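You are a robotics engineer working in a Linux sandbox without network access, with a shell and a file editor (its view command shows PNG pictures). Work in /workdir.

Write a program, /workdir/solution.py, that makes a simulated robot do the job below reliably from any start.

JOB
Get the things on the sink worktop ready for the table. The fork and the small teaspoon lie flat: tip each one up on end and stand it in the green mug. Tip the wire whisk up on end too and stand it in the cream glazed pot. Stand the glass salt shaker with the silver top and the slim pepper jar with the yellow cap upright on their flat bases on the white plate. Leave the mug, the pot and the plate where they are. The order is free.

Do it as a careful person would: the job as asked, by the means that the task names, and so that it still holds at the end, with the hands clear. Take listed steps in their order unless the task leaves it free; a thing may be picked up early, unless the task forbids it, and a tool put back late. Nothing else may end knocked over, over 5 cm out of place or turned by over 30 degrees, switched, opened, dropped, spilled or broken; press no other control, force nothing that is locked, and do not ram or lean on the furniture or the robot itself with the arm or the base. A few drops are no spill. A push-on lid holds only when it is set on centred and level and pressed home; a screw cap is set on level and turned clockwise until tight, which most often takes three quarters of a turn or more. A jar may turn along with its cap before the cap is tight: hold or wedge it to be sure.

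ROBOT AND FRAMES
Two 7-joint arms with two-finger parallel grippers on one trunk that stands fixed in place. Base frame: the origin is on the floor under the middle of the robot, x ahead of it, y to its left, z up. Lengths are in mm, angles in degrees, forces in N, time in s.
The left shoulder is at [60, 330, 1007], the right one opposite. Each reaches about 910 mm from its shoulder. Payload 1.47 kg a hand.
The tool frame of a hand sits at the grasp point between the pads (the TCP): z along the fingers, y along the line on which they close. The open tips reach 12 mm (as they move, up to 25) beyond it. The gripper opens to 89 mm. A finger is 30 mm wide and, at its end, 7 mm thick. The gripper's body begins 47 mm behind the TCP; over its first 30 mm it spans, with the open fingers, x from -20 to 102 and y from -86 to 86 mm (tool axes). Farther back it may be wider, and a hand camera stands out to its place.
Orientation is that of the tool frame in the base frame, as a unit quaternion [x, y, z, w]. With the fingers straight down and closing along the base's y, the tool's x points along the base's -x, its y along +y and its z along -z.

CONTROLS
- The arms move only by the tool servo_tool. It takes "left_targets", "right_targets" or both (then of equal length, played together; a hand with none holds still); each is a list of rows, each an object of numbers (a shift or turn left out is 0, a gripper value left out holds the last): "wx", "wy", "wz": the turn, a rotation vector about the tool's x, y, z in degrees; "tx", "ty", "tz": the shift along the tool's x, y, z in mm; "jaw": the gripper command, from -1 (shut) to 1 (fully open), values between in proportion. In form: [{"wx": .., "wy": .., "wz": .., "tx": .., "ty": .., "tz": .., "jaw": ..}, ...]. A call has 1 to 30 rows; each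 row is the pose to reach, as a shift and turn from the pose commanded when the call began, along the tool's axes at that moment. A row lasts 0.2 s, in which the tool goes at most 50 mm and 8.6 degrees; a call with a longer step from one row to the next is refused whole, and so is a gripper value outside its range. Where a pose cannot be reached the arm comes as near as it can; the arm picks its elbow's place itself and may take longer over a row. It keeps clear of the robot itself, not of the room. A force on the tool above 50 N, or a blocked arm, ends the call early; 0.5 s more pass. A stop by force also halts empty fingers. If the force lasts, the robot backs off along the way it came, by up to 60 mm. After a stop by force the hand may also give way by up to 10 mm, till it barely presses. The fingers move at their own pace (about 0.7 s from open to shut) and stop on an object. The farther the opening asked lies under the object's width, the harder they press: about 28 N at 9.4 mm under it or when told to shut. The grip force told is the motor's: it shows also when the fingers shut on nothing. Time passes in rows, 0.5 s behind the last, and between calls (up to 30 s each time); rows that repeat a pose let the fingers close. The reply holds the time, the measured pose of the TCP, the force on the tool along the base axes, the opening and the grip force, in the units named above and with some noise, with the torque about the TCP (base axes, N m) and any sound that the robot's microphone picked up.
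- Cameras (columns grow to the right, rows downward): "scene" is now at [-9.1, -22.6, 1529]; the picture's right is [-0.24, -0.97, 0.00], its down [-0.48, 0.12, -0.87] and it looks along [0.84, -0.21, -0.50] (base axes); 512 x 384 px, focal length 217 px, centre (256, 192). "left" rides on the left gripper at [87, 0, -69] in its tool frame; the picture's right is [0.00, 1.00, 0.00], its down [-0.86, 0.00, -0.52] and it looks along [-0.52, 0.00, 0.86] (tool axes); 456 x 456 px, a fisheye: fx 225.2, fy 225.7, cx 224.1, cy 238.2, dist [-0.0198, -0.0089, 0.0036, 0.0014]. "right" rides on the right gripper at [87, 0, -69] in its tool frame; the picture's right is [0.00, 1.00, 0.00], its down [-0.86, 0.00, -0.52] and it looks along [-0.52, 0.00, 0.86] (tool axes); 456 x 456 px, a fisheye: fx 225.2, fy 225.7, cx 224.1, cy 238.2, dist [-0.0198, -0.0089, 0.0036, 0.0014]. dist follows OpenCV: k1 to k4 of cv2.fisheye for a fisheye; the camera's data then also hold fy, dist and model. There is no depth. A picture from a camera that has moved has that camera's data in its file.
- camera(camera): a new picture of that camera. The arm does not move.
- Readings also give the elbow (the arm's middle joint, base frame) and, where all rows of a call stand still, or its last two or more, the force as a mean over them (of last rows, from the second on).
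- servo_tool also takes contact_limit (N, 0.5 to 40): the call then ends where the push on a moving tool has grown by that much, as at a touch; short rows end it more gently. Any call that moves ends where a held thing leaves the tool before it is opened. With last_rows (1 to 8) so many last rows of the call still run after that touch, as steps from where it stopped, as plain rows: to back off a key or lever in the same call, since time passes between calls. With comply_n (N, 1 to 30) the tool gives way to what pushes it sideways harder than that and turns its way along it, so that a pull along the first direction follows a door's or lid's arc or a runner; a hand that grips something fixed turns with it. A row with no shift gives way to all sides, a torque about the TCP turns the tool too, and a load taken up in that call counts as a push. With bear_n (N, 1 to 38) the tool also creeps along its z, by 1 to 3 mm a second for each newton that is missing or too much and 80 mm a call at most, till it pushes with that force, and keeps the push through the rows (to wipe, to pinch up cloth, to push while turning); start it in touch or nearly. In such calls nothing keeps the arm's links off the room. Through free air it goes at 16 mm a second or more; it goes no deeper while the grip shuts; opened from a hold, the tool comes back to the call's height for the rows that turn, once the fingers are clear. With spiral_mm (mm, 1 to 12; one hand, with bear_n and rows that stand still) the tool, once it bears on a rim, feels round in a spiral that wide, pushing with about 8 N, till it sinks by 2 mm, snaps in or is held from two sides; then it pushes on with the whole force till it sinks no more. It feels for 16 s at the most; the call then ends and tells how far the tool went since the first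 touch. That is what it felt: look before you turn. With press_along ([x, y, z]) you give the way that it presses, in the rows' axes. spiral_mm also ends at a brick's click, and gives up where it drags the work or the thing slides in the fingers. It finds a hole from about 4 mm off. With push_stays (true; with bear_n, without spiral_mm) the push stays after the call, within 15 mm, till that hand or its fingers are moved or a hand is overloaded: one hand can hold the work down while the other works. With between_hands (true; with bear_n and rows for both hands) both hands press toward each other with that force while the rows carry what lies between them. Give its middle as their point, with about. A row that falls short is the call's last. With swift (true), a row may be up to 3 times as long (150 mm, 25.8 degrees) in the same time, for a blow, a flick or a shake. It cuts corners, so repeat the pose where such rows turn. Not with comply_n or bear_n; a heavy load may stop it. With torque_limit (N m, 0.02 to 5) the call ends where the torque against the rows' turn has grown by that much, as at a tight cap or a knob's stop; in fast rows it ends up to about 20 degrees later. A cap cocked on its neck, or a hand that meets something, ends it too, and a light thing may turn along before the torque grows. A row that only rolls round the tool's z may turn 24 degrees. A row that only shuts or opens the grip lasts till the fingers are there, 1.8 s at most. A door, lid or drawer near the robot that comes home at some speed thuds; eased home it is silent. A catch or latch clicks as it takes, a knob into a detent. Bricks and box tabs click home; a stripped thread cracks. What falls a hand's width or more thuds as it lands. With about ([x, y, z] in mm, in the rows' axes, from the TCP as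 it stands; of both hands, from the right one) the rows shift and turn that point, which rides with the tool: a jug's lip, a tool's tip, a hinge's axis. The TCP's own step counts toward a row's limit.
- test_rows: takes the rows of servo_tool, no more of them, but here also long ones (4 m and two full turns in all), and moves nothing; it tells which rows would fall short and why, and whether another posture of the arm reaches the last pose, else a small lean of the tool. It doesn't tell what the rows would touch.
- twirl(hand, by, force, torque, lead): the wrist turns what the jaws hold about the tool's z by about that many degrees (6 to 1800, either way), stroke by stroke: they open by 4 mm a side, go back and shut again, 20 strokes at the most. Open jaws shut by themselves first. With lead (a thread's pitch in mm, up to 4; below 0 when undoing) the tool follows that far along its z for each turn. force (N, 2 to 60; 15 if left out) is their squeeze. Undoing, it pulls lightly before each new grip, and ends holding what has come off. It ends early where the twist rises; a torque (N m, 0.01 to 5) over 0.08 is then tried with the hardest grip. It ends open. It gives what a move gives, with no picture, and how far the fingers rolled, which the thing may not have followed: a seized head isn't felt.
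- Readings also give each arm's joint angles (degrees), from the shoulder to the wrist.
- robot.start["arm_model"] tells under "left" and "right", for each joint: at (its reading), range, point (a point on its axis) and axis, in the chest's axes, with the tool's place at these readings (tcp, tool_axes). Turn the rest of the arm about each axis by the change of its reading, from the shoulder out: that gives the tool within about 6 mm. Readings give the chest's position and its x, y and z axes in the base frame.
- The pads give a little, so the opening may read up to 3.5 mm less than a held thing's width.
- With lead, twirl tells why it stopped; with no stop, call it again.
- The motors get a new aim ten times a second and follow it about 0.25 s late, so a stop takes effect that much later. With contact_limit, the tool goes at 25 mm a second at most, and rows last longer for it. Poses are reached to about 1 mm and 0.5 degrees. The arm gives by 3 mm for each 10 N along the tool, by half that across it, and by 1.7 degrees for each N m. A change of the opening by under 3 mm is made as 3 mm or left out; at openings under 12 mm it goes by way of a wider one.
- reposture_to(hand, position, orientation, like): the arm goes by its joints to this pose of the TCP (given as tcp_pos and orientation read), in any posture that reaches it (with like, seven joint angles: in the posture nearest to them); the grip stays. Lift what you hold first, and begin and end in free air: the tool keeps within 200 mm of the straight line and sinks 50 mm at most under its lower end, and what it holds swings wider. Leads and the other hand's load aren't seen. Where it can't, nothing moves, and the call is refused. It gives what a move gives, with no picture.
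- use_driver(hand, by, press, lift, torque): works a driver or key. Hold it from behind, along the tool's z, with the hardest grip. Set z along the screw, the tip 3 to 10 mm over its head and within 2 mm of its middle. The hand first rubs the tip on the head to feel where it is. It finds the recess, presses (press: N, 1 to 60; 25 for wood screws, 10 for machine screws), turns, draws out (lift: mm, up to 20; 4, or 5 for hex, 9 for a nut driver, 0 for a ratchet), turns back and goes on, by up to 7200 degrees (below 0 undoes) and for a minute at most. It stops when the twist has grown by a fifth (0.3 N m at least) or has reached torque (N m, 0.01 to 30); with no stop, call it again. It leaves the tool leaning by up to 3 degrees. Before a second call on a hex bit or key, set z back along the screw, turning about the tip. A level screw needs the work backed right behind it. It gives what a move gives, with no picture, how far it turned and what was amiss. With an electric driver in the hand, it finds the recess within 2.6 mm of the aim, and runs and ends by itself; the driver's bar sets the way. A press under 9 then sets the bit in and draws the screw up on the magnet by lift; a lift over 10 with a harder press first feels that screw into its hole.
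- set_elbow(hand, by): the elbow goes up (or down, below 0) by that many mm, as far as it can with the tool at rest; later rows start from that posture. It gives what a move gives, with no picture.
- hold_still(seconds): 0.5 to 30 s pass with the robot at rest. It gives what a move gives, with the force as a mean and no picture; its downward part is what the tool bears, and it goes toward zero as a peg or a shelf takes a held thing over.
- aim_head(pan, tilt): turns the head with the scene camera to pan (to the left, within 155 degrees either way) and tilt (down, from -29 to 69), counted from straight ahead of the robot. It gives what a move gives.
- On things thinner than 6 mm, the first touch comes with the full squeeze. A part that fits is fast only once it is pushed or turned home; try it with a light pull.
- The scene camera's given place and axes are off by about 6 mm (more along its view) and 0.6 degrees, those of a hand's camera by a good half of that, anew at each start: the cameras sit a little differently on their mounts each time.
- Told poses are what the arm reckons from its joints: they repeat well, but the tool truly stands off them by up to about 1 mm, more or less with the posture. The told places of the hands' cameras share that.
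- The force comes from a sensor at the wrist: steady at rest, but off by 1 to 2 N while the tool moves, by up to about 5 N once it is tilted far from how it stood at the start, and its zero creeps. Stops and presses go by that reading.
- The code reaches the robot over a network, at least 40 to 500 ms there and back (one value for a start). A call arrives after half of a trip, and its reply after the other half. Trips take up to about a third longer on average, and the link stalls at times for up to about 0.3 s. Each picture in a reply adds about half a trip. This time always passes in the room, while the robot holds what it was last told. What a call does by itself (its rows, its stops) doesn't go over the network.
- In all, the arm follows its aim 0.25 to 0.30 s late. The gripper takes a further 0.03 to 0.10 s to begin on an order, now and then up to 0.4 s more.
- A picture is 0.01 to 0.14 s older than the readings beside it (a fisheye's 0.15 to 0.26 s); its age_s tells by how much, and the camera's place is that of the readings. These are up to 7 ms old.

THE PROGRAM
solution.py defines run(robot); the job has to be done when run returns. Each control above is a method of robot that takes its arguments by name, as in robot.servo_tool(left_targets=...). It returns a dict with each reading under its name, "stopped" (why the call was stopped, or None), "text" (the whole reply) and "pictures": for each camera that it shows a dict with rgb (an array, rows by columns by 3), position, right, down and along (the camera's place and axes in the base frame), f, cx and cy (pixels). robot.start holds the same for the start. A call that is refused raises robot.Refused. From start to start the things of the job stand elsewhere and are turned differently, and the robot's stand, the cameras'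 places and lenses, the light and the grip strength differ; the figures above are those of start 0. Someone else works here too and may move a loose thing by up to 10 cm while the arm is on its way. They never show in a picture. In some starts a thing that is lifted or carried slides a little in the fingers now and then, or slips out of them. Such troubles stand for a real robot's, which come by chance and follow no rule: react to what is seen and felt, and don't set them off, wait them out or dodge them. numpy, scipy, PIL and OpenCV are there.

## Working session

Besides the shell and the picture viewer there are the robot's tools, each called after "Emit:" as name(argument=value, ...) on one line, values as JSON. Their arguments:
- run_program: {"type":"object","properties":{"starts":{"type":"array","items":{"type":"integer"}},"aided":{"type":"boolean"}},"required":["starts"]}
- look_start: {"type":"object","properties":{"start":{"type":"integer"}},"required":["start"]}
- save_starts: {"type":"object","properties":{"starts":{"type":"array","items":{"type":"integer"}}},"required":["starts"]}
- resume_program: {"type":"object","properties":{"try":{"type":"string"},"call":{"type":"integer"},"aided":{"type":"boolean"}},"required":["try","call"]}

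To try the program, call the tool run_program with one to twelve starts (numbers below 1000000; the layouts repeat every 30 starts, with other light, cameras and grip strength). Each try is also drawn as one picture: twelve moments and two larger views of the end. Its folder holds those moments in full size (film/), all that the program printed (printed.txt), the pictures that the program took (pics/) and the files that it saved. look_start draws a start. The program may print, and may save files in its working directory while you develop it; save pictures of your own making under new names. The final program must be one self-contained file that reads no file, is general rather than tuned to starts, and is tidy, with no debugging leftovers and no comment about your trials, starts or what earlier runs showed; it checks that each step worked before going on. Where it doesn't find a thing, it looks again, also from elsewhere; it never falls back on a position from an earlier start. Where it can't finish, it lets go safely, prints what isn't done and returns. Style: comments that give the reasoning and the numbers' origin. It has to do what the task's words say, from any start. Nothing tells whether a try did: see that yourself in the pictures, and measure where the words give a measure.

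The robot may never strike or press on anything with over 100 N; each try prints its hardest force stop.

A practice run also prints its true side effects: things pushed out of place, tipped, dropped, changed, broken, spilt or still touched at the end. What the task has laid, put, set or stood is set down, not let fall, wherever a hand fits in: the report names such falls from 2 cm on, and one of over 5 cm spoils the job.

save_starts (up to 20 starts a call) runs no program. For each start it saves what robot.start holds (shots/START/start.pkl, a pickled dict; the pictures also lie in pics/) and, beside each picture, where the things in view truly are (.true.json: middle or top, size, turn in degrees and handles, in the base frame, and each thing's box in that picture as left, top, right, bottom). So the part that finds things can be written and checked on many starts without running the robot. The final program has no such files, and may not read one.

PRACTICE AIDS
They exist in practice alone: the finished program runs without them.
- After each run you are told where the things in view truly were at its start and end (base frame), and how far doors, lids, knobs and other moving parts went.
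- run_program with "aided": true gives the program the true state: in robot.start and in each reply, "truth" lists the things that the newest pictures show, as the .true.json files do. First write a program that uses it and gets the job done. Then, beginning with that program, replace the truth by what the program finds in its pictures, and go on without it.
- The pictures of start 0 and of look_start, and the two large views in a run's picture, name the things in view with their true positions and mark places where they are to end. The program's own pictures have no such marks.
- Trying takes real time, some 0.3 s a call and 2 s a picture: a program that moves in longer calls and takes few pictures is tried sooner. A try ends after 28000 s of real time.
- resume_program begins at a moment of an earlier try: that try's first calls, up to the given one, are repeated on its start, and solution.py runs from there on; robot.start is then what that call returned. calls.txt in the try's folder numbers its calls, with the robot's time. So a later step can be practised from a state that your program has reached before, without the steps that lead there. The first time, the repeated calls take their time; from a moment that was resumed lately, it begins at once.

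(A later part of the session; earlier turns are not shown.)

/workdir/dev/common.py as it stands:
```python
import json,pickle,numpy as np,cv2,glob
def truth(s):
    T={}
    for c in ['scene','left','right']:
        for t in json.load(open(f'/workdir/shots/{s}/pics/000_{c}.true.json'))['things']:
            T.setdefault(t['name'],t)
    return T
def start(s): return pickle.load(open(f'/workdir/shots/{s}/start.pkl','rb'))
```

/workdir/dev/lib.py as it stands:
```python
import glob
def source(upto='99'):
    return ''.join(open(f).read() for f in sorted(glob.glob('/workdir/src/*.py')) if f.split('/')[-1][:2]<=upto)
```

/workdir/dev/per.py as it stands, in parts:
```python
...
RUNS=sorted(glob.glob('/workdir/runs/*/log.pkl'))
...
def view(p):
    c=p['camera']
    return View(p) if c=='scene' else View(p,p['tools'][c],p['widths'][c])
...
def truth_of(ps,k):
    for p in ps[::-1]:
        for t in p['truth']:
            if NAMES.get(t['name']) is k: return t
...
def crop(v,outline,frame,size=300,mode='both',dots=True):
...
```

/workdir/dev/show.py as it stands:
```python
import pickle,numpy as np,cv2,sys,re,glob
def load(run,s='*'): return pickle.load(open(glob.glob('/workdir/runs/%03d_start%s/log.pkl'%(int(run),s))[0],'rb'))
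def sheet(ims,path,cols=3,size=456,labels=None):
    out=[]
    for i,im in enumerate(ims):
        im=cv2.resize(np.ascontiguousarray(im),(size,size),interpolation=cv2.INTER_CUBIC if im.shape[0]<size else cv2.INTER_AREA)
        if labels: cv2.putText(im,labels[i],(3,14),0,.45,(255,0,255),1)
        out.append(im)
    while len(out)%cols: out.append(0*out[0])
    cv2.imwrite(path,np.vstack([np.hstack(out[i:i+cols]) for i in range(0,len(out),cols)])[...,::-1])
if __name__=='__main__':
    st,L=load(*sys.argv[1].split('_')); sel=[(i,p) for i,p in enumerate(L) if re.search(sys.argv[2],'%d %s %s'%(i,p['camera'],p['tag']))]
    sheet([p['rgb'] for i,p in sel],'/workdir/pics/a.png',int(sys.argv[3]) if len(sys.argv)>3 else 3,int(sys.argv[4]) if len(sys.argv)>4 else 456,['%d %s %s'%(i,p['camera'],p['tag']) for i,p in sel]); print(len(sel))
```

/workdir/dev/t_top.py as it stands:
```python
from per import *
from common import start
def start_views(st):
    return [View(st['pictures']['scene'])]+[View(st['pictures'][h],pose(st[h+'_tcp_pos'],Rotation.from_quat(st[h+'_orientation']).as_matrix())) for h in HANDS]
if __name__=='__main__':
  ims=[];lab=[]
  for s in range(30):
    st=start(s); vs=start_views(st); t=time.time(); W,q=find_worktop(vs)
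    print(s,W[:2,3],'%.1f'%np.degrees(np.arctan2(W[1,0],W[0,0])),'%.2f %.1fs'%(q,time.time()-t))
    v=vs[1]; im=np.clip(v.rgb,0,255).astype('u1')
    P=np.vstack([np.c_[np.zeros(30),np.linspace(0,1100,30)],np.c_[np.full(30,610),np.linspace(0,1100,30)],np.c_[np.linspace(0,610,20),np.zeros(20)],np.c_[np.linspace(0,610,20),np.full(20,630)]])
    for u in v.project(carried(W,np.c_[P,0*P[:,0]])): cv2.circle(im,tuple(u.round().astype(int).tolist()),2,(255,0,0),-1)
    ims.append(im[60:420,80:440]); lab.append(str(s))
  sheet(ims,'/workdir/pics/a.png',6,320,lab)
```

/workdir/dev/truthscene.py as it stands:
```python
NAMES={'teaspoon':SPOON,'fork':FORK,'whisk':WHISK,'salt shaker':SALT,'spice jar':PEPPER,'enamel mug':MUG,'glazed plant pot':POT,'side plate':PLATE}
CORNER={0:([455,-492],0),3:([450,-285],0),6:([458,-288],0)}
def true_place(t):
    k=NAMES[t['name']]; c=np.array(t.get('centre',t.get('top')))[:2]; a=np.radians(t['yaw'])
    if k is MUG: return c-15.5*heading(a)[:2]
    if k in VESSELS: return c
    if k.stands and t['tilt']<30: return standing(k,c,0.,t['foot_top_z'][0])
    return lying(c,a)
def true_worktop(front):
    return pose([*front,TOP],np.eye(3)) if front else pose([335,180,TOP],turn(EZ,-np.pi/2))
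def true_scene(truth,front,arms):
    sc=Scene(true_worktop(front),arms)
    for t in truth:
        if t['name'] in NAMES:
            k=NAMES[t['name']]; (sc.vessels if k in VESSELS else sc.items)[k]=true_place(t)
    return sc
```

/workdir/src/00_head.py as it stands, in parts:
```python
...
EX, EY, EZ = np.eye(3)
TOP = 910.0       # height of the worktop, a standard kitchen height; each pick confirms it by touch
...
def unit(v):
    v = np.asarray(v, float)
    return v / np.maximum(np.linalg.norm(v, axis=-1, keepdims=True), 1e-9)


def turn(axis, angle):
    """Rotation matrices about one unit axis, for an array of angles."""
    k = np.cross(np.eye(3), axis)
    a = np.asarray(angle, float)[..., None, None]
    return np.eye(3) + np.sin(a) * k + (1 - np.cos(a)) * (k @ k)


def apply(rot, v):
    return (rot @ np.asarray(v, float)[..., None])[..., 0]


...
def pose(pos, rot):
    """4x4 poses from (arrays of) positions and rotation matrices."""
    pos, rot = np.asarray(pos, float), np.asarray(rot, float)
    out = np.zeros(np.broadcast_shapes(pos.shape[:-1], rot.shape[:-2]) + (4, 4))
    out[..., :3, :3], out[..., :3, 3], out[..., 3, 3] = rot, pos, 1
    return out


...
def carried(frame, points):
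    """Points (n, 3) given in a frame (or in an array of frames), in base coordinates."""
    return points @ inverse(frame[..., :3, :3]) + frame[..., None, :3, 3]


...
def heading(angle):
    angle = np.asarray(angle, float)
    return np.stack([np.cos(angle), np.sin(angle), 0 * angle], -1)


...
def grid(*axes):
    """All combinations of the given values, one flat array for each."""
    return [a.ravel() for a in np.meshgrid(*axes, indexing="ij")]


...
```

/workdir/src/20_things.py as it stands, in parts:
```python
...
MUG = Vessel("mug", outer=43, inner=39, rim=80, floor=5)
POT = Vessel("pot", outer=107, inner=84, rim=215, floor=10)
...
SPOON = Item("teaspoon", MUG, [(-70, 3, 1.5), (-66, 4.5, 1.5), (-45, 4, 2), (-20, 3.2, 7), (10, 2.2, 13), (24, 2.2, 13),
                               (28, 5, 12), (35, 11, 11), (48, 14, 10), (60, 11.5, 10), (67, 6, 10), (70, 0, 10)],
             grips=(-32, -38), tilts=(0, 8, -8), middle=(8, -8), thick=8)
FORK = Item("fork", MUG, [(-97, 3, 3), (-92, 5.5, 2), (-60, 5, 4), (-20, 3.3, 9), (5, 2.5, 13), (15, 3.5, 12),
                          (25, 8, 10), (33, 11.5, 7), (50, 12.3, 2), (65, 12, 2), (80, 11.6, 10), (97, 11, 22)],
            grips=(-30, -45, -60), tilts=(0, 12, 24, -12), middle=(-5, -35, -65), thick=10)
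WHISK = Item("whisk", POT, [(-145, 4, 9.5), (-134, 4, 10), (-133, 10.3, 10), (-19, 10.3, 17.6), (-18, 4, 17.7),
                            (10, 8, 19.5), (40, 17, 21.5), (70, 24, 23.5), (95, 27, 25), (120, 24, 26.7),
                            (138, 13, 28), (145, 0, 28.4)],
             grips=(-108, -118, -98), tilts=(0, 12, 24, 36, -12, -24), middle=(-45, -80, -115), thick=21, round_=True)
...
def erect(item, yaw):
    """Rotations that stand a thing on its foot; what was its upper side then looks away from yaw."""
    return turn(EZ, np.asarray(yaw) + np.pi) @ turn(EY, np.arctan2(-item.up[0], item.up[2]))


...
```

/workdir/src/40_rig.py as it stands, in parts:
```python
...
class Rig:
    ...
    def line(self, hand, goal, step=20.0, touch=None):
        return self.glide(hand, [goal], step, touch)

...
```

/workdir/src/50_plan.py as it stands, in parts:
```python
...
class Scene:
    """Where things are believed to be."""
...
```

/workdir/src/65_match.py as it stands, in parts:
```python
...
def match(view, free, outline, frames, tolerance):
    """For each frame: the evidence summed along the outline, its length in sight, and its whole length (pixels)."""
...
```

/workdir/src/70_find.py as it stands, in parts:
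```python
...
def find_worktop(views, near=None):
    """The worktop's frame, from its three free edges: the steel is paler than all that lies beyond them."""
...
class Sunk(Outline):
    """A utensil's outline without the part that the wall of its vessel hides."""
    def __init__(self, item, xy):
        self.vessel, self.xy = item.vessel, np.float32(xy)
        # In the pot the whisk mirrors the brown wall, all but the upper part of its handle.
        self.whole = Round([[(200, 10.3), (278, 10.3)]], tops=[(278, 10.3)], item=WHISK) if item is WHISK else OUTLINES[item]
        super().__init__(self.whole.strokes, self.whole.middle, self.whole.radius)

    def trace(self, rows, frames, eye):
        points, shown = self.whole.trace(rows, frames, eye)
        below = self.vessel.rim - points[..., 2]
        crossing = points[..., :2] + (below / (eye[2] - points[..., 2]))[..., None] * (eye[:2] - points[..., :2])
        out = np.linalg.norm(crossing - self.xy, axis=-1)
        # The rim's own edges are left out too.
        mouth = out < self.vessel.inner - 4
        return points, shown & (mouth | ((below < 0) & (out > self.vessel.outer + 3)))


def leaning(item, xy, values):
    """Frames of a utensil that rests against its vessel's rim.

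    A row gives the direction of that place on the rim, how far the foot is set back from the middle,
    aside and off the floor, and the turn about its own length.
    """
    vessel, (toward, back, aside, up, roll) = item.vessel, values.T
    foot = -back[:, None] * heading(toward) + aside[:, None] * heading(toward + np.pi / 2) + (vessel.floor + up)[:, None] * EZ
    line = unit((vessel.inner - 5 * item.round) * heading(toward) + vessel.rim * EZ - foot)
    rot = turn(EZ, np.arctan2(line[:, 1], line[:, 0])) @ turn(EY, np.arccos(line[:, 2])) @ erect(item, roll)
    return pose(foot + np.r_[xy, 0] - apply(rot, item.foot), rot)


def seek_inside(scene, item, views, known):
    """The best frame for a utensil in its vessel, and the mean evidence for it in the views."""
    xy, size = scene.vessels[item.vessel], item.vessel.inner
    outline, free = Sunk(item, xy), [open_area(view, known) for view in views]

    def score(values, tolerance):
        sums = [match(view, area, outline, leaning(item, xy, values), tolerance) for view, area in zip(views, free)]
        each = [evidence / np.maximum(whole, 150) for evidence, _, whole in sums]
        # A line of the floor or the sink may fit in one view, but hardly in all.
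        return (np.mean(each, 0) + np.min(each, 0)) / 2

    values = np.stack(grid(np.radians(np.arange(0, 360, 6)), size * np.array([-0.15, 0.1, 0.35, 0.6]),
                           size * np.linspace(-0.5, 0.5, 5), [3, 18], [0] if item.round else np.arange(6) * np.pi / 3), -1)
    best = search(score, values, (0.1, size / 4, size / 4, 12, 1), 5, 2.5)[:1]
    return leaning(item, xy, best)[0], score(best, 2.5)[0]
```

View /workdir/pics/a.png

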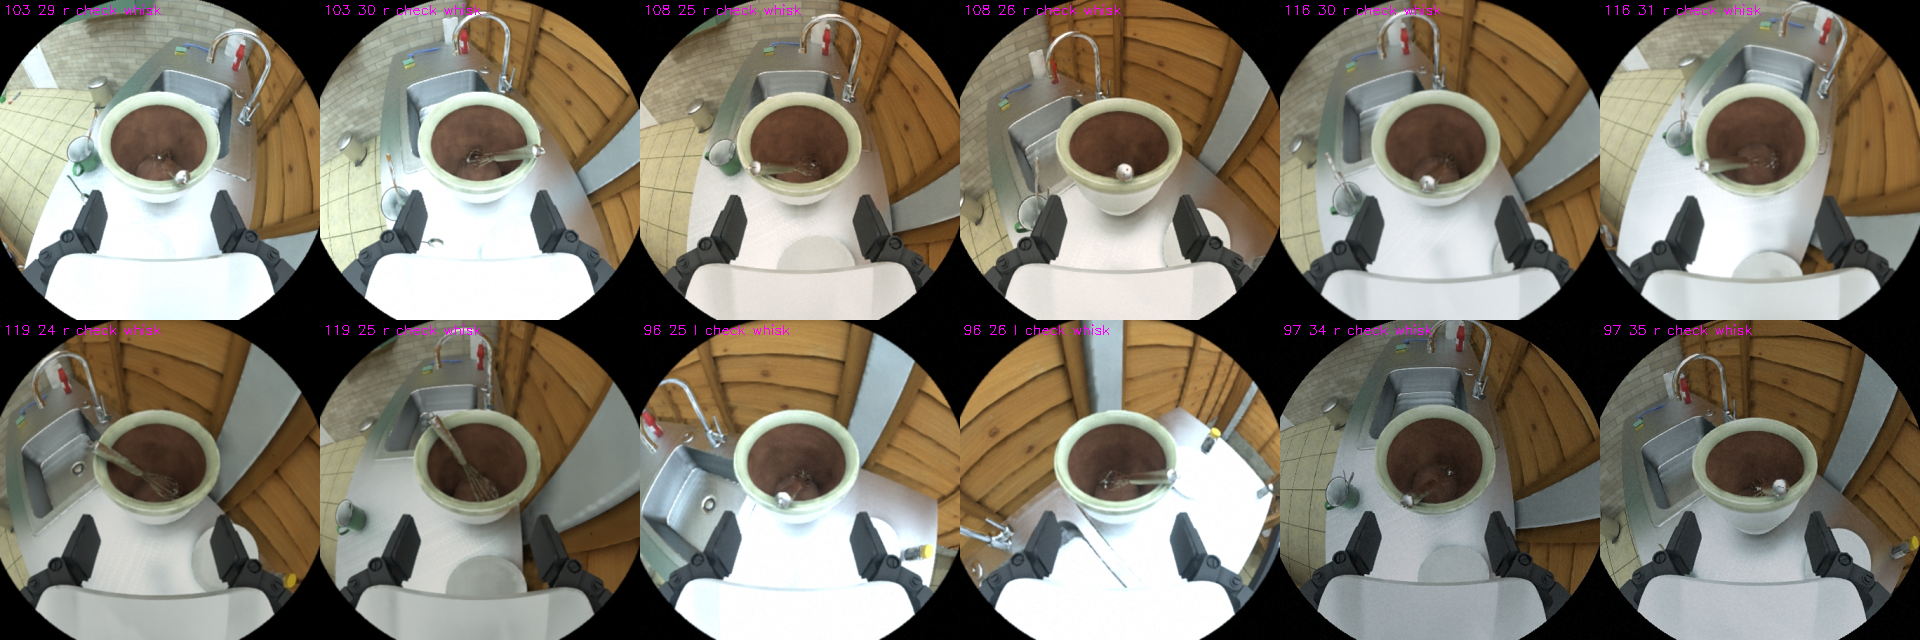

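```bash
cd /workdir; python3 - <<'E'
s=open('src/70_find.py').read()
s=s.replace('''        out = np.linalg.norm(crossing - self.xy, axis=-1)
        # The rim's own edges are left out too.
        mouth = out < self.vessel.inner - 4
        return points, shown & (mouth | ((below < 0) & (out > self.vessel.outer + 3)))
''','''        return points, shown & ((below < 0) | (np.linalg.norm(crossing - self.xy, axis=-1) < self.vessel.inner - 4))
''')
open('src/70_find.py','w').write(s)
E
cd dev; python3 t_in.py | cut -c1-90
```

```text
018_start103 after fork vq 0.31 fork IN  0.28 [ 3. -1.  0.] 0.8s
018_start103 after fork vq 0.31 teaspoon out 0.05  0.3s
      again 0.05
018_start103 after whisk vq 0.28 whisk IN  0.04 [-6. 33. 16.] 0.5s
      again 0.02
018_start108 after teaspoon vq 0.26 fork out 0.08  0.8s
018_start108 after teaspoon vq 0.26 teaspoon IN  0.14 [ 3. -3.  8.] 0.4s
      again 0.06
018_start108 after fork vq 0.25 fork IN  0.26 [ 2. -2. -0.] 0.8s
018_start108 after fork vq 0.25 teaspoon IN  0.17 [ 2. -3.  7.] 0.3s
      again 0.09
018_start108 after whisk vq 0.26 whisk IN  -0.00 [ 55. -43.  20.] 0.4s
      again 0.01
018_start116 after teaspoon vq 0.29 fork out 0.08  0.8s
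018_start116 after teaspoon vq 0.29 teaspoon IN  0.32 [ 4. -1.  3.] 0.3s
      again 0.09
018_start116 after fork vq 0.25 fork IN  0.26 [ 3. -9. -2.] 0.8s
018_start116 after fork vq 0.25 teaspoon IN  0.09 [-58.  24.  31.] 0.3s
      again 0.06
018_start116 after whisk vq 0.16 whisk IN  0.03 [ 78. -32.  36.] 0.5s
      again 0.03
018_start119 after teaspoon vq 0.30 fork out 0.10  0.8s
018_start119 after teaspoon vq 0.30 teaspoon IN  0.19 [-4.  5.  0.] 0.4s
      again 0.05
018_start119 after fork vq 0.29 fork IN  0.17 [ 2. -4. -3.] 0.7s
018_start119 after fork vq 0.29 teaspoon IN  0.06 [  9. -20.  14.] 0.4s
      again 0.08
018_start119 after whisk vq 0.12 whisk IN  0.22 [-8. -0. -1.] 0.5s
      again -0.02
018_start96 after teaspoon vq 0.31 fork out 0.08  0.8s
018_start96 after teaspoon vq 0.31 teaspoon IN  0.20 [ -1. -10.  -5.] 0.3s
      again 0.03
018_start96 after fork vq 0.29 fork IN  0.34 [ 1.  1. -5.] 0.8s
018_start96 after fork vq 0.29 teaspoon IN  0.06 [-24. -67.  16.] 0.4s
      again 0.06
018_start96 after whisk vq 0.17 whisk IN  -0.04 [15.  2. 22.] 0.5s
      again 0.04
018_start97 after teaspoon vq 0.34 fork out 0.07  0.8s
018_start97 after teaspoon vq 0.34 teaspoon IN  0.13 [ 5. -2. -7.] 0.3s
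      again 0.03
018_start97 after fork vq 0.29 fork IN  0.26 [ 2. -2.  1.] 0.7s
018_start97 after fork vq 0.29 teaspoon IN  0.17 [ 4. -0.  5.] 0.4s
      again 0.04
018_start97 after whisk vq 0.24 whisk IN  0.01 [ 87. -20.  36.] 0.4s
      again 0.01
```

```bash
cd /workdir/dev; cat > t_in2.py <<'E'
from per import *
from t_top import start_views
ims=[];lab=[]
for r in RUNS:
    if '018' not in r: continue
    st,L=pickle.load(open(r,'rb')); sc=Scene(find_worktop(start_views(st))[0],{})
    ps=[p for p in L if p['tag']=='check whisk'][-2:]; vs=[view(p) for p in ps]
    t=truth_of(ps,WHISK); P=truth_of(ps,POT); c=np.array(t['centre'])-[*true_place(P),TOP]
    print(r[14:-8],c,t['tilt'],t['yaw'],t['foot_top_z'],np.hypot(*c[:2]),np.degrees(np.arctan2(c[1],c[0])))
    xy=true_place(P); o=Sunk(WHISK,xy)
    g=np.stack(grid(np.radians(np.arange(0,360,3)),np.arange(-10,50,6.),np.arange(-30,31,6.),[-5,3,11.],[0]),-1)
    fr=leaning(WHISK,xy,g); d=np.linalg.norm(carried(fr,OUTLINES[WHISK].middle[None])[:,0]-t['centre'],axis=1); ok=d<5
    for v in vs:
        e,s,w=match(v,v.free,o,fr[ok],2.5); sc_=e/np.maximum(w,150); b=sc_.argmax(); print('   ',sc_[b].round(2),w[b].round(),g[ok][b])
        ims+=crop(v,o,fr[ok][b]); lab+=['','%.2f'%sc_[b]]
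sheet(ims,'/workdir/pics/a.png',8,240,lab)
E
python3 t_in2.py
```

```text
018_start103 [-18. -25. 125.] 129 30.0 [904.0, 1165.0] 30.805843601498726 -125.75388725443676
    -0.03 96.0 [ 3.77 44.   24.   -5.    0.  ]
    0.06 128.0 [ 3.72 32.   24.   -5.    0.  ]
018_start108 [-24.  13. 126.] 114 -48.0 [900.0, 1173.0] 27.294688127912362 151.55707137563667
    -0.05 103.0 [  2.78  44.   -12.    -5.     0.  ]
    -0.09 91.0 [ 2.57 44.   12.   -5.    0.  ]
018_start116 [-26.  -5. 134.] 63 -33.0 [901.0, 1186.0] 26.476404589747453 -169.11447294534128
    -0.08 103.0 [ 2.98 44.   24.    3.    0.  ]
    -0.13 123.0 [ 3.09 44.   12.    3.    0.  ]
018_start119 [ 18.  13. 129.] 83 -133.0 [903.0, 1176.0] 22.20360331117452 35.83765295427829Traceback (most recent call last):
  File "/workdir/dev/t_in2.py", line 14, in <module>
    e,s,w=match(v,v.free,o,fr[ok],2.5); sc_=e/np.maximum(w,150); b=sc_.argmax(); print('   ',sc_[b].round(2),w[b].round(),g[ok][b])
                                                                   ~~~~~~~~~~^^
ValueError: attempt to get argmax of an empty sequence
```

View /workdir/pics/a.png

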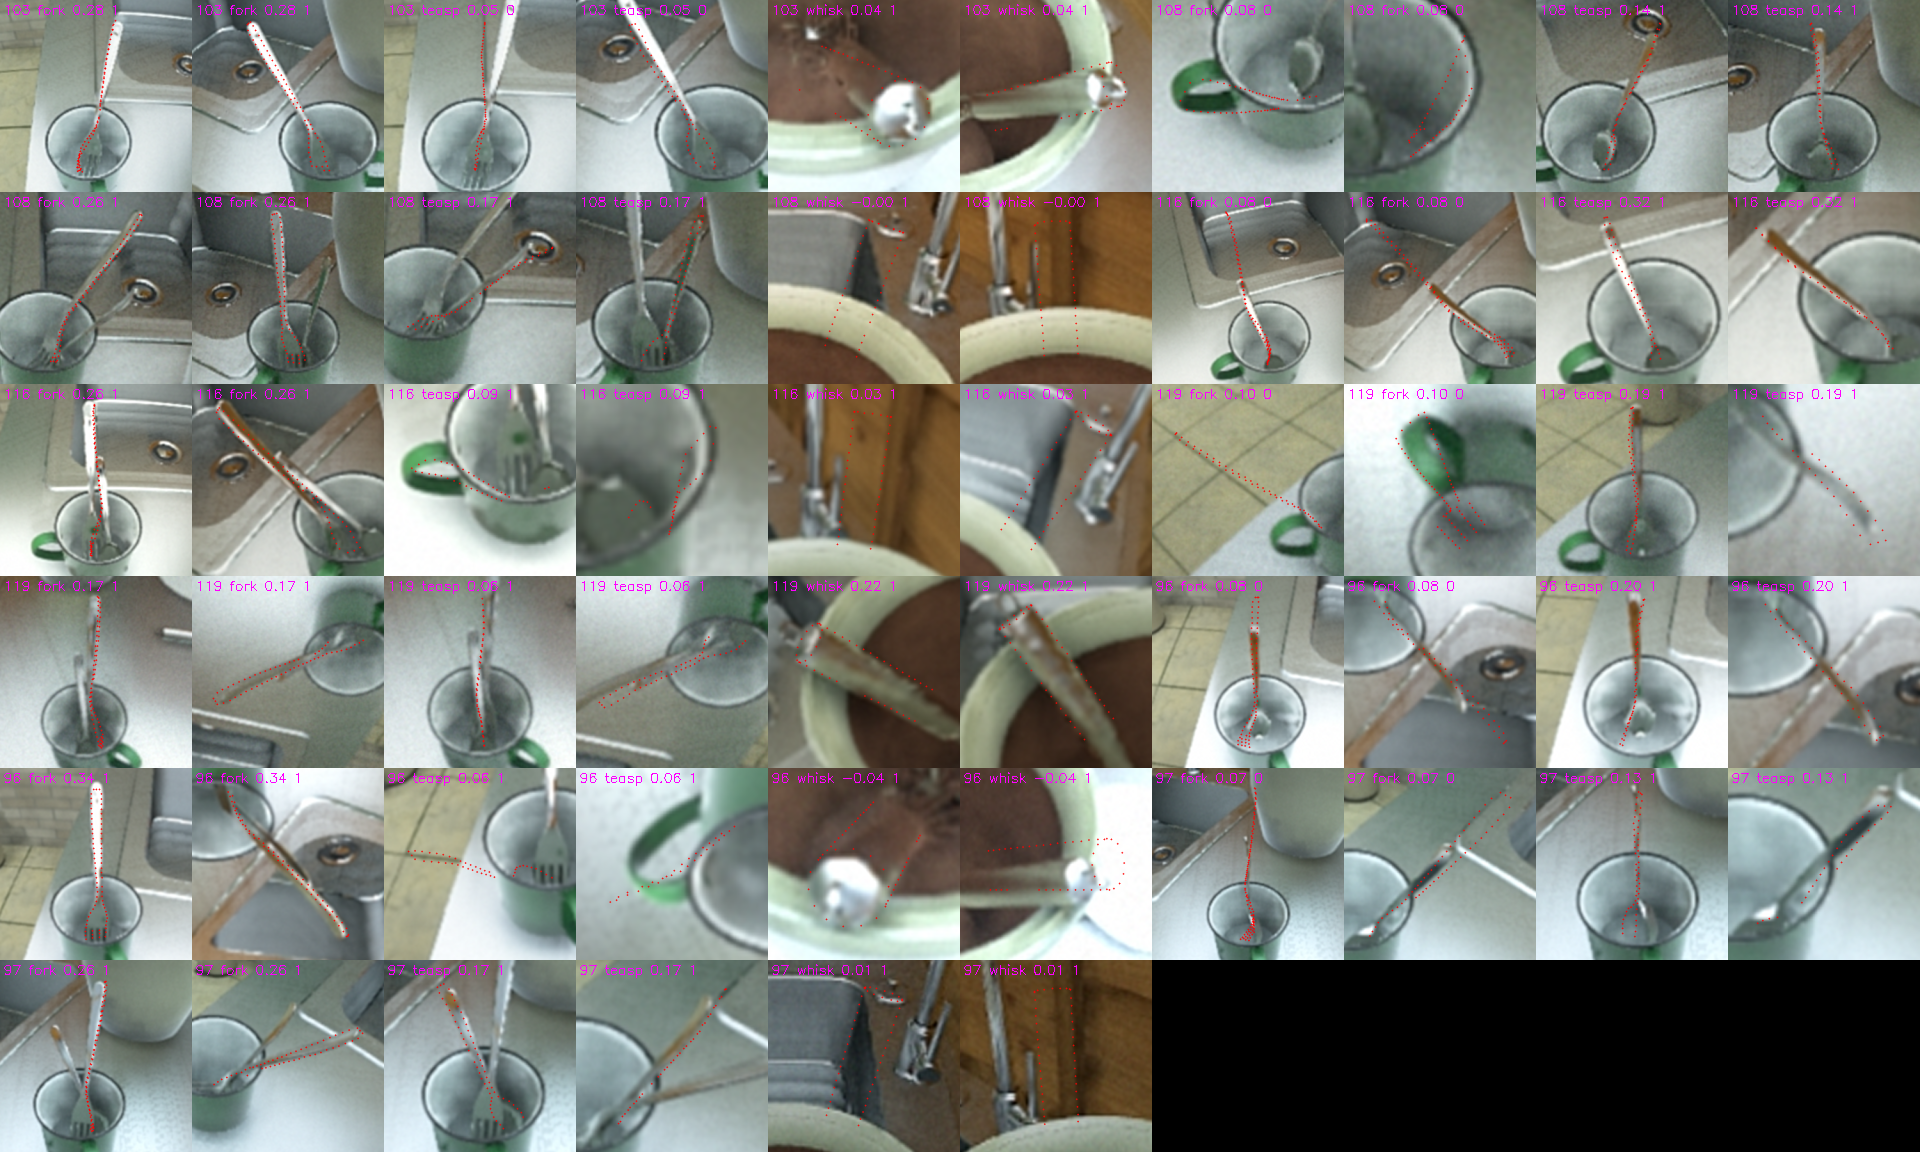

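```bash
cd /workdir; sed -i 's/vessel.inner - 5 \* item.round/vessel.inner - 0.65 * item.thick * item.round/; s/np.linspace(-0.5, 0.5, 5), \[3, 18\]/np.linspace(-0.5, 0.5, 5), [0, 15]/' src/70_find.py; cd dev;  python3 t_in.py | cut -c1-90 | grep -v again
```

```text
018_start103 after fork vq 0.31 fork IN  0.28 [ 3. -1.  0.] 0.7s
018_start103 after fork vq 0.31 teaspoon out 0.07  0.3s
018_start103 after whisk vq 0.28 whisk IN  0.02 [-12.  29.  27.] 0.5s
018_start108 after teaspoon vq 0.26 fork out 0.10  0.7s
018_start108 after teaspoon vq 0.26 teaspoon IN  0.13 [ 3. -3.  8.] 0.3s
018_start108 after fork vq 0.25 fork IN  0.26 [ 2. -2. -1.] 0.7s
018_start108 after fork vq 0.25 teaspoon IN  0.18 [1. 0. 5.] 0.3s
018_start108 after whisk vq 0.26 whisk IN  -0.02 [ 52. -38.  24.] 0.4s
018_start116 after teaspoon vq 0.29 fork out 0.07  0.7s
018_start116 after teaspoon vq 0.29 teaspoon IN  0.32 [ 5. -1.  2.] 0.3s
018_start116 after fork vq 0.25 fork IN  0.26 [ -0. -11.  -6.] 0.7s
018_start116 after fork vq 0.25 teaspoon IN  0.09 [-57.  21.  27.] 0.3s
018_start116 after whisk vq 0.16 whisk IN  -0.06 [-4.  2. 15.] 0.5s
018_start119 after teaspoon vq 0.30 fork out 0.07  0.8s
018_start119 after teaspoon vq 0.30 teaspoon IN  0.19 [-4.  3. -3.] 0.4s
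018_start119 after fork vq 0.29 fork IN  0.17 [ 2. -3. -4.] 0.7s
018_start119 after fork vq 0.29 teaspoon IN  0.06 [-11.  48.  27.] 0.4s
018_start119 after whisk vq 0.12 whisk IN  0.16 [-21.  -1.   6.] 0.5s
018_start96 after teaspoon vq 0.31 fork out 0.09  0.8s
018_start96 after teaspoon vq 0.31 teaspoon IN  0.20 [-2. -5.  0.] 0.4s
018_start96 after fork vq 0.29 fork IN  0.34 [ 1.  1. -4.] 0.8s
018_start96 after fork vq 0.29 teaspoon IN  0.06 [-23. -68.  17.] 0.4s
018_start96 after whisk vq 0.17 whisk IN  0.00 [ 21. -10.  12.] 0.5s
018_start97 after teaspoon vq 0.34 fork out 0.08  0.7s
018_start97 after teaspoon vq 0.34 teaspoon IN  0.13 [ 6. -1. -6.] 0.4s
018_start97 after fork vq 0.29 fork IN  0.25 [ 1. -3.  2.] 0.7s
018_start97 after fork vq 0.29 teaspoon IN  0.19 [ 3. -1.  0.] 0.3s
018_start97 after whisk vq 0.24 whisk IN  -0.02 [ 85. -20.  42.] 0.4s
```

```bash
cd /workdir/dev; cat > t_in2.py <<'E'
from per import *
from t_top import start_views
ims=[];lab=[]
for r in RUNS:
    if '018' not in r: continue
    st,L=pickle.load(open(r,'rb')); sc=Scene(find_worktop(start_views(st))[0],{})
    ps=[p for p in L if p['tag']=='check whisk'][-2:]; vs=[view(p) for p in ps]
    t=truth_of(ps,WHISK); P=truth_of(ps,POT); xy=true_place(P); c=np.array(t['centre'])-[*xy,TOP]
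    a0=np.arctan2(c[1],c[0]); o=Sunk(WHISK,xy).whole
    A,R,Z=grid(a0+np.radians(np.arange(-40,41,1.5)),np.arange(70,120,2.),np.arange(220,290,2.))
    cap=np.r_[xy,TOP]+R[:,None]*heading(A)+Z[:,None]*EZ; line=unit(cap-t['centre'])
    rot=turn(EZ,np.arctan2(line[:,1],line[:,0]))@turn(EY,np.arccos(line[:,2]))@erect(WHISK,0.)
    fr=pose(cap-278*line-apply(rot,WHISK.foot),rot)
    S=[]
    for v in vs:
        e,s,w=match(v,v.free,o,fr,2.5); S.append(e/np.maximum(w,150))
    b=np.sum(S,0).argmax(); print(r[14:-8],np.array(S)[:,b],np.degrees(A[b]-a0),R[b],Z[b],'len',np.linalg.norm(cap[b]-t['centre']),'foot',cap[b]-278*line[b]-np.r_[xy,TOP])
    for v,s in zip(vs,S): ims+=crop(v,o,fr[b]); lab+=['','%.2f'%s[b]]
sheet(ims,'/workdir/pics/a.png',8,240,lab)
E
python3 t_in2.py
```

```text
018_start103 [0.13 0.15] -14.49999999999999 98.0 232.0 len 127.10773957804848 foot [50.08 19.71 -2.02]
018_start108 [0.1  0.19] -6.999999999999997 98.0 232.0 len 127.5739684195978 foot [ 41.84 -38.68   1.01]
018_start116 [0.09 0.2 ] -38.5 102.0 230.0 len 126.86208007124723 foot [ 50.7  -67.28  19.63]
018_start119 [0.21 0.28] 21.500000000000004 98.0 240.0 len 135.53195184800063 foot [-18.67 -60.06  12.32]
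018_start96 [0.01 0.16] -8.500000000000005 96.0 238.0 len 131.8734472628515 foot [47.86 -0.62 -0.21]
018_start97 [0.06 0.12] -20.499999999999996 100.0 240.0 len 133.1630177546919 foot [ 48.26 -42.24  14.53]
```

View /workdir/pics/a.png

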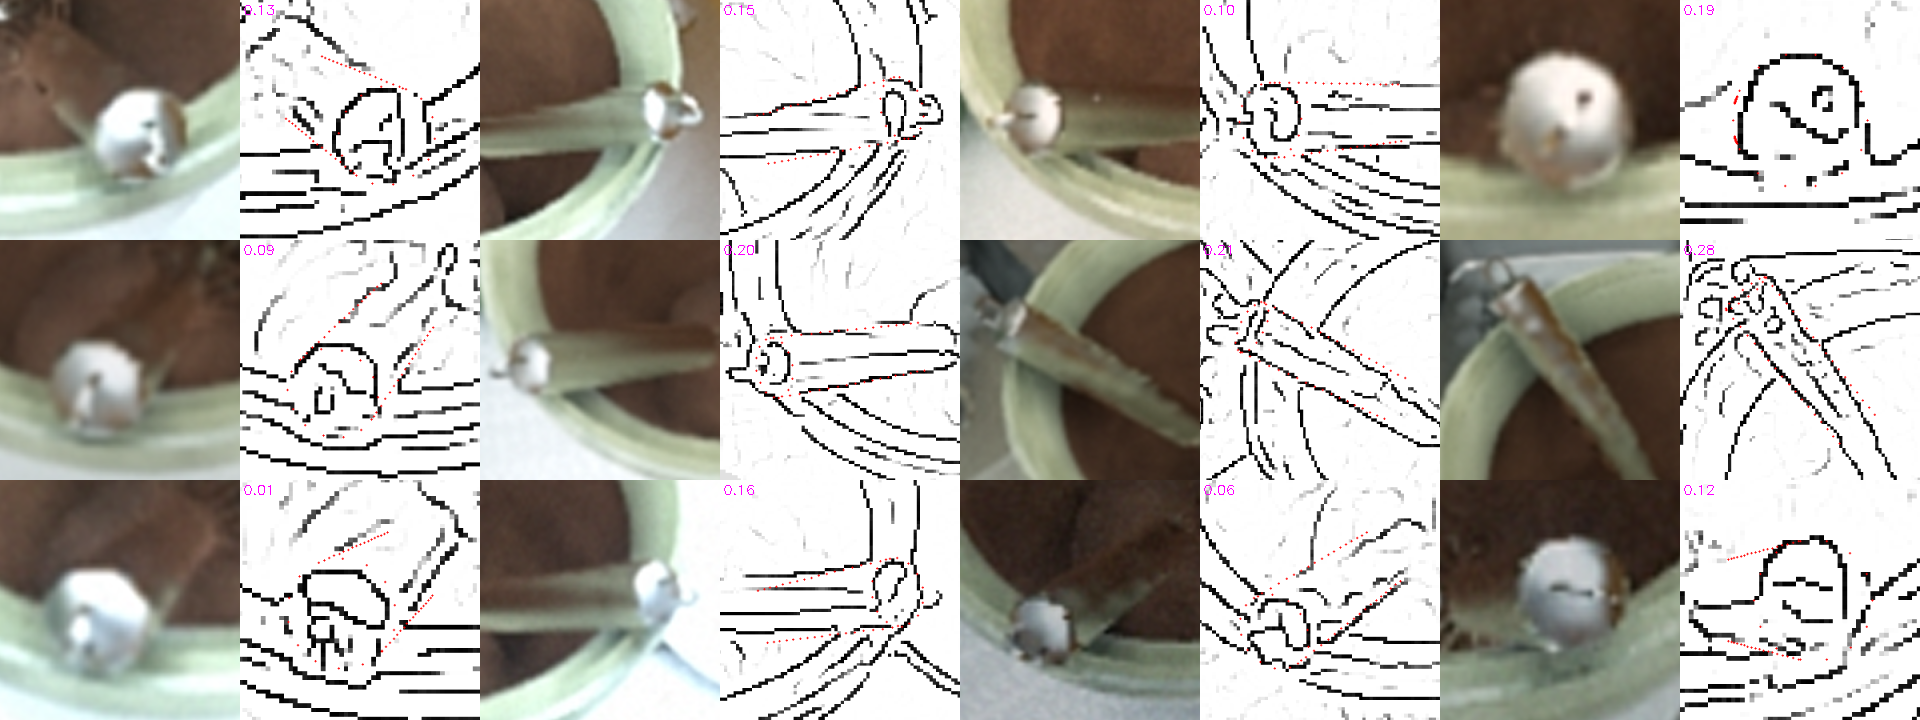

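```bash
cd /workdir; sed -i 's/(vessel.inner - 0.65 \* item.thick \* item.round) \* heading/vessel.inner * heading/; s/np.linspace(-0.5, 0.5, 5), \[0, 15\]/np.linspace(-0.5, 0.5, 5), [-4, 10]/; s/size \* np.array(\[-0.15, 0.1, 0.35, 0.6\])/size * np.linspace(-0.1, 0.7, 5)/; s/Round(\[\[(200, 10.3), (278, 10.3)\]\], tops=\[(278, 10.3)\]/Round([[(225, 9.5), (278, 9.5)]], tops=[(278, 9.3)]/' src/70_find.py; cd dev;  python3 t_in.py | cut -c1-90 
```

```text
018_start103 after fork vq 0.31 fork IN  0.28 [ 2. -1. -1.] 0.8s
018_start103 after fork vq 0.31 teaspoon out 0.05  0.3s
      again 0.05
018_start103 after whisk vq 0.28 whisk IN  0.09 [ 3. 21.  0.] 0.5s
      again 0.04
018_start108 after teaspoon vq 0.26 fork out 0.06  0.8s
018_start108 after teaspoon vq 0.26 teaspoon IN  0.14 [ 3. -2.  6.] 0.4s
      again 0.06
018_start108 after fork vq 0.25 fork IN  0.27 [ 2. -2. -0.] 0.8s
018_start108 after fork vq 0.25 teaspoon IN  0.19 [-1. 13. -4.] 0.3s
      again 0.09
018_start108 after whisk vq 0.26 whisk IN  0.06 [ 62. -48.  16.] 0.4s
      again 0.03
018_start116 after teaspoon vq 0.29 fork out 0.08  0.8s
018_start116 after teaspoon vq 0.29 teaspoon IN  0.32 [ 5. -1.  4.] 0.3s
      again 0.07
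018_start116 after fork vq 0.25 fork IN  0.27 [  0. -11.  -5.] 0.8s
018_start116 after fork vq 0.25 teaspoon IN  0.09 [-57.  25.  28.] 0.3s
      again 0.09
018_start116 after whisk vq 0.16 whisk IN  0.03 [ 80. -33.  31.] 0.4s
      again 0.02
018_start119 after teaspoon vq 0.30 fork out 0.07  0.7s
018_start119 after teaspoon vq 0.30 teaspoon IN  0.18 [-4.  4.  0.] 0.3s
      again 0.03
018_start119 after fork vq 0.29 fork IN  0.19 [ 1. -2. -4.] 0.8s
018_start119 after fork vq 0.29 teaspoon IN  0.06 [-12.  48.  26.] 0.3s
      again 0.06
018_start119 after whisk vq 0.12 whisk IN  0.16 [-3.  2. -5.] 0.4s
      again -0.00
018_start96 after teaspoon vq 0.31 fork out 0.09  0.9s
018_start96 after teaspoon vq 0.31 teaspoon IN  0.20 [ 1. -4. -2.] 0.4s
      again 0.02
018_start96 after fork vq 0.29 fork IN  0.33 [-0.  1. -5.] 0.8s
018_start96 after fork vq 0.29 teaspoon IN  0.04 [-21. -49.  -2.] 0.4s
      again 0.08
018_start96 after whisk vq 0.17 whisk IN  0.10 [17. 25. 10.] 0.5s
      again 0.01
018_start97 after teaspoon vq 0.34 fork out 0.08  0.8s
018_start97 after teaspoon vq 0.34 teaspoon IN  0.16 [ 9. -3.  1.] 0.3s
      again 0.02
018_start97 after fork vq 0.29 fork IN  0.25 [-1.  4. -2.] 0.8s
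018_start97 after fork vq 0.29 teaspoon IN  0.17 [ 4. -0.  1.] 0.4s
      again 0.04
018_start97 after whisk vq 0.24 whisk IN  0.08 [ 5. -7. -1.] 0.5s
      again 0.02
```

```bash
cd /workdir/runs; for r in 013* 017* 018*; do echo "#### $r"; awk '/^==/{n=$2} /lowered/{if(n=="fork"||n=="whisk"){sub(/stopped.*way/,"stop"); print n, substr($0,length($0)-45)}} /placed\?/{if(n=="fork"||n=="teaspoon")print "   ",n,$0}' $r/printed.txt; done; cd ../dev; python3 - <<'E'
from per import *
for r in RUNS:
    st,L=pickle.load(open(r,'rb'))
    m=truth_of(L,MUG)
    if m is None: continue
    out=[]
    for k in (FORK,SPOON):
        t=truth_of(L,k)
        if t: c=np.array(t['centre'])-[*true_place(m),TOP]; out.append('%s r%.0f z%.0f tilt%.0f %s'%(k.name,np.hypot(*c[:2]),c[2],t['tilt'],t['foot_top_z']))
    print(r[14:-8],*out)
E
```

```text
#### 013_start0
    teaspoon   placed? ([553.0, 14.0, 979.0], 70, 138.0)
    fork   placed? ([547.0, 70.0, 988.0], 53, -127.0)
#### 013_start13
    teaspoon   placed? ([902.0, 100.0, 968.0], 52, -176.0)
    fork   placed? ([919.0, 111.0, 988.0], 54, 172.0)
#### 013_start4
    fork   placed? ([884.0, 71.0, 986.0], 53, 176.0)
#### 017_start4
fork the tool got [ 0.9  0.2 33.8] [ 0.3 -0.2 -0.9]
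    fork   placed? ([881.0, 77.0, 987.0], 53, -167.0)
whisk lowered None [ 0.3 -1.7  0.7] [-4.1  3.1  6.5]
#### 018_start103
fork lowered None [-0.2 -0.1  0.1] [ 3.1  3.8 -1. ]
    fork   placed? ([913.0, 98.0, 987.0], 53, 163.0)
whisk the tool got [ 0.4 -0.2  0.1] [-0.8  0.6  0.1]
whisk lowered None [-0.8  0.5  1. ] [ 1.7 -1.5  0.5]
#### 018_start108
    teaspoon   placed? ([905.0, 38.0, 976.0], 66, 126.0)
fork ng as the tool got [0.8 1.5 3.7] [0.2 0.9 1.7]
    fork   placed? ([918.0, 35.0, 988.0], 54, 129.0)
whisk lowered None [-0.5  0.8  1.5] [-0.1  0.   0.7]
#### 018_start116
    teaspoon   placed? ([886.0, 27.0, 966.0], 49, -171.0)
fork lowered None [-0.5 -0.4 -1.3] [ 0.9 -0.4 -0.1]
    fork   placed? ([917.0, 25.0, 988.0], 54, -178.0)
whisk as the tool got [0.1 0.2 5.1] [ 2.9  2.  -1.8]
#### 018_start119
    teaspoon   placed? ([732.0, 109.0, 978.0], 68, -136.0)
fork   lowered None [0.1 0.3 0.7] [0.6 1.2 4.4]
    fork   placed? ([709.0, 52.0, 987.0], 53, 96.0)
whisk lowered None [-0.2  0.2  1.2] [-3.6 -1.5  0.8]
#### 018_start96
    teaspoon   placed? ([536.0, 268.0, 979.0], 69, -75.0)
fork the tool got [-0.4  0.5 26.5] [-1.1 -1.8 -0.8]
    fork   placed? ([541.0, 267.0, 991.0], 57, -79.0)
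whisk lowered None [-0.3 -0.   1.9] [ 1.4 -0.9  5.1]
#### 018_start97
    teaspoon   placed? ([833.0, 66.0, 979.0], 97, 142.0)
fork lowered None [ 0.1 -0.  -0.6] [-0.5  0.2  0. ]
    fork   placed? ([830.0, 61.0, 986.0], 53, 109.0)
whisk the tool got [-1.2 -0.1 10.1] [ 1.   1.6 -1.7]
009_start1 fork r34 z76 tilt53 [902.0, 1070.0] teaspoon r42 z-902 tilt176 [-3.0, 19.0]
013_start0 fork r34 z78 tilt53 [903.0, 1073.0] teaspoon r33 z67 tilt67 [908.0, 1045.0]
013_start13 fork r34 z78 tilt54 [903.0, 1074.0] teaspoon r22 z60 tilt65 [905.0, 1034.0]
013_start4 fork r33 z76 tilt53 [902.0, 1071.0] teaspoon r68 z7 tilt18 [906.0, 929.0]
017_start4 fork r31 z77 tilt53 [902.0, 1071.0] teaspoon r19 z57 tilt51 [908.0, 1026.0]
018_start103 fork r33 z77 tilt53 [902.0, 1071.0] teaspoon r98 z5 tilt155 [895.0, 935.0]
018_start108 fork r34 z78 tilt54 [903.0, 1074.0] teaspoon r30 z65 tilt65 [907.0, 1042.0]
018_start116 fork r34 z78 tilt54 [903.0, 1073.0] teaspoon r19 z58 tilt54 [906.0, 1029.0]
018_start119 fork r33 z77 tilt53 [903.0, 1072.0] teaspoon r13 z57 tilt48 [910.0, 1024.0]
018_start96 fork r27 z81 tilt57 [903.0, 1079.0] teaspoon r28 z64 tilt61 [910.0, 1039.0]
018_start97 fork r33 z76 tilt53 [902.0, 1070.0] teaspoon r30 z64 tilt65 [906.0, 1041.0]
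```

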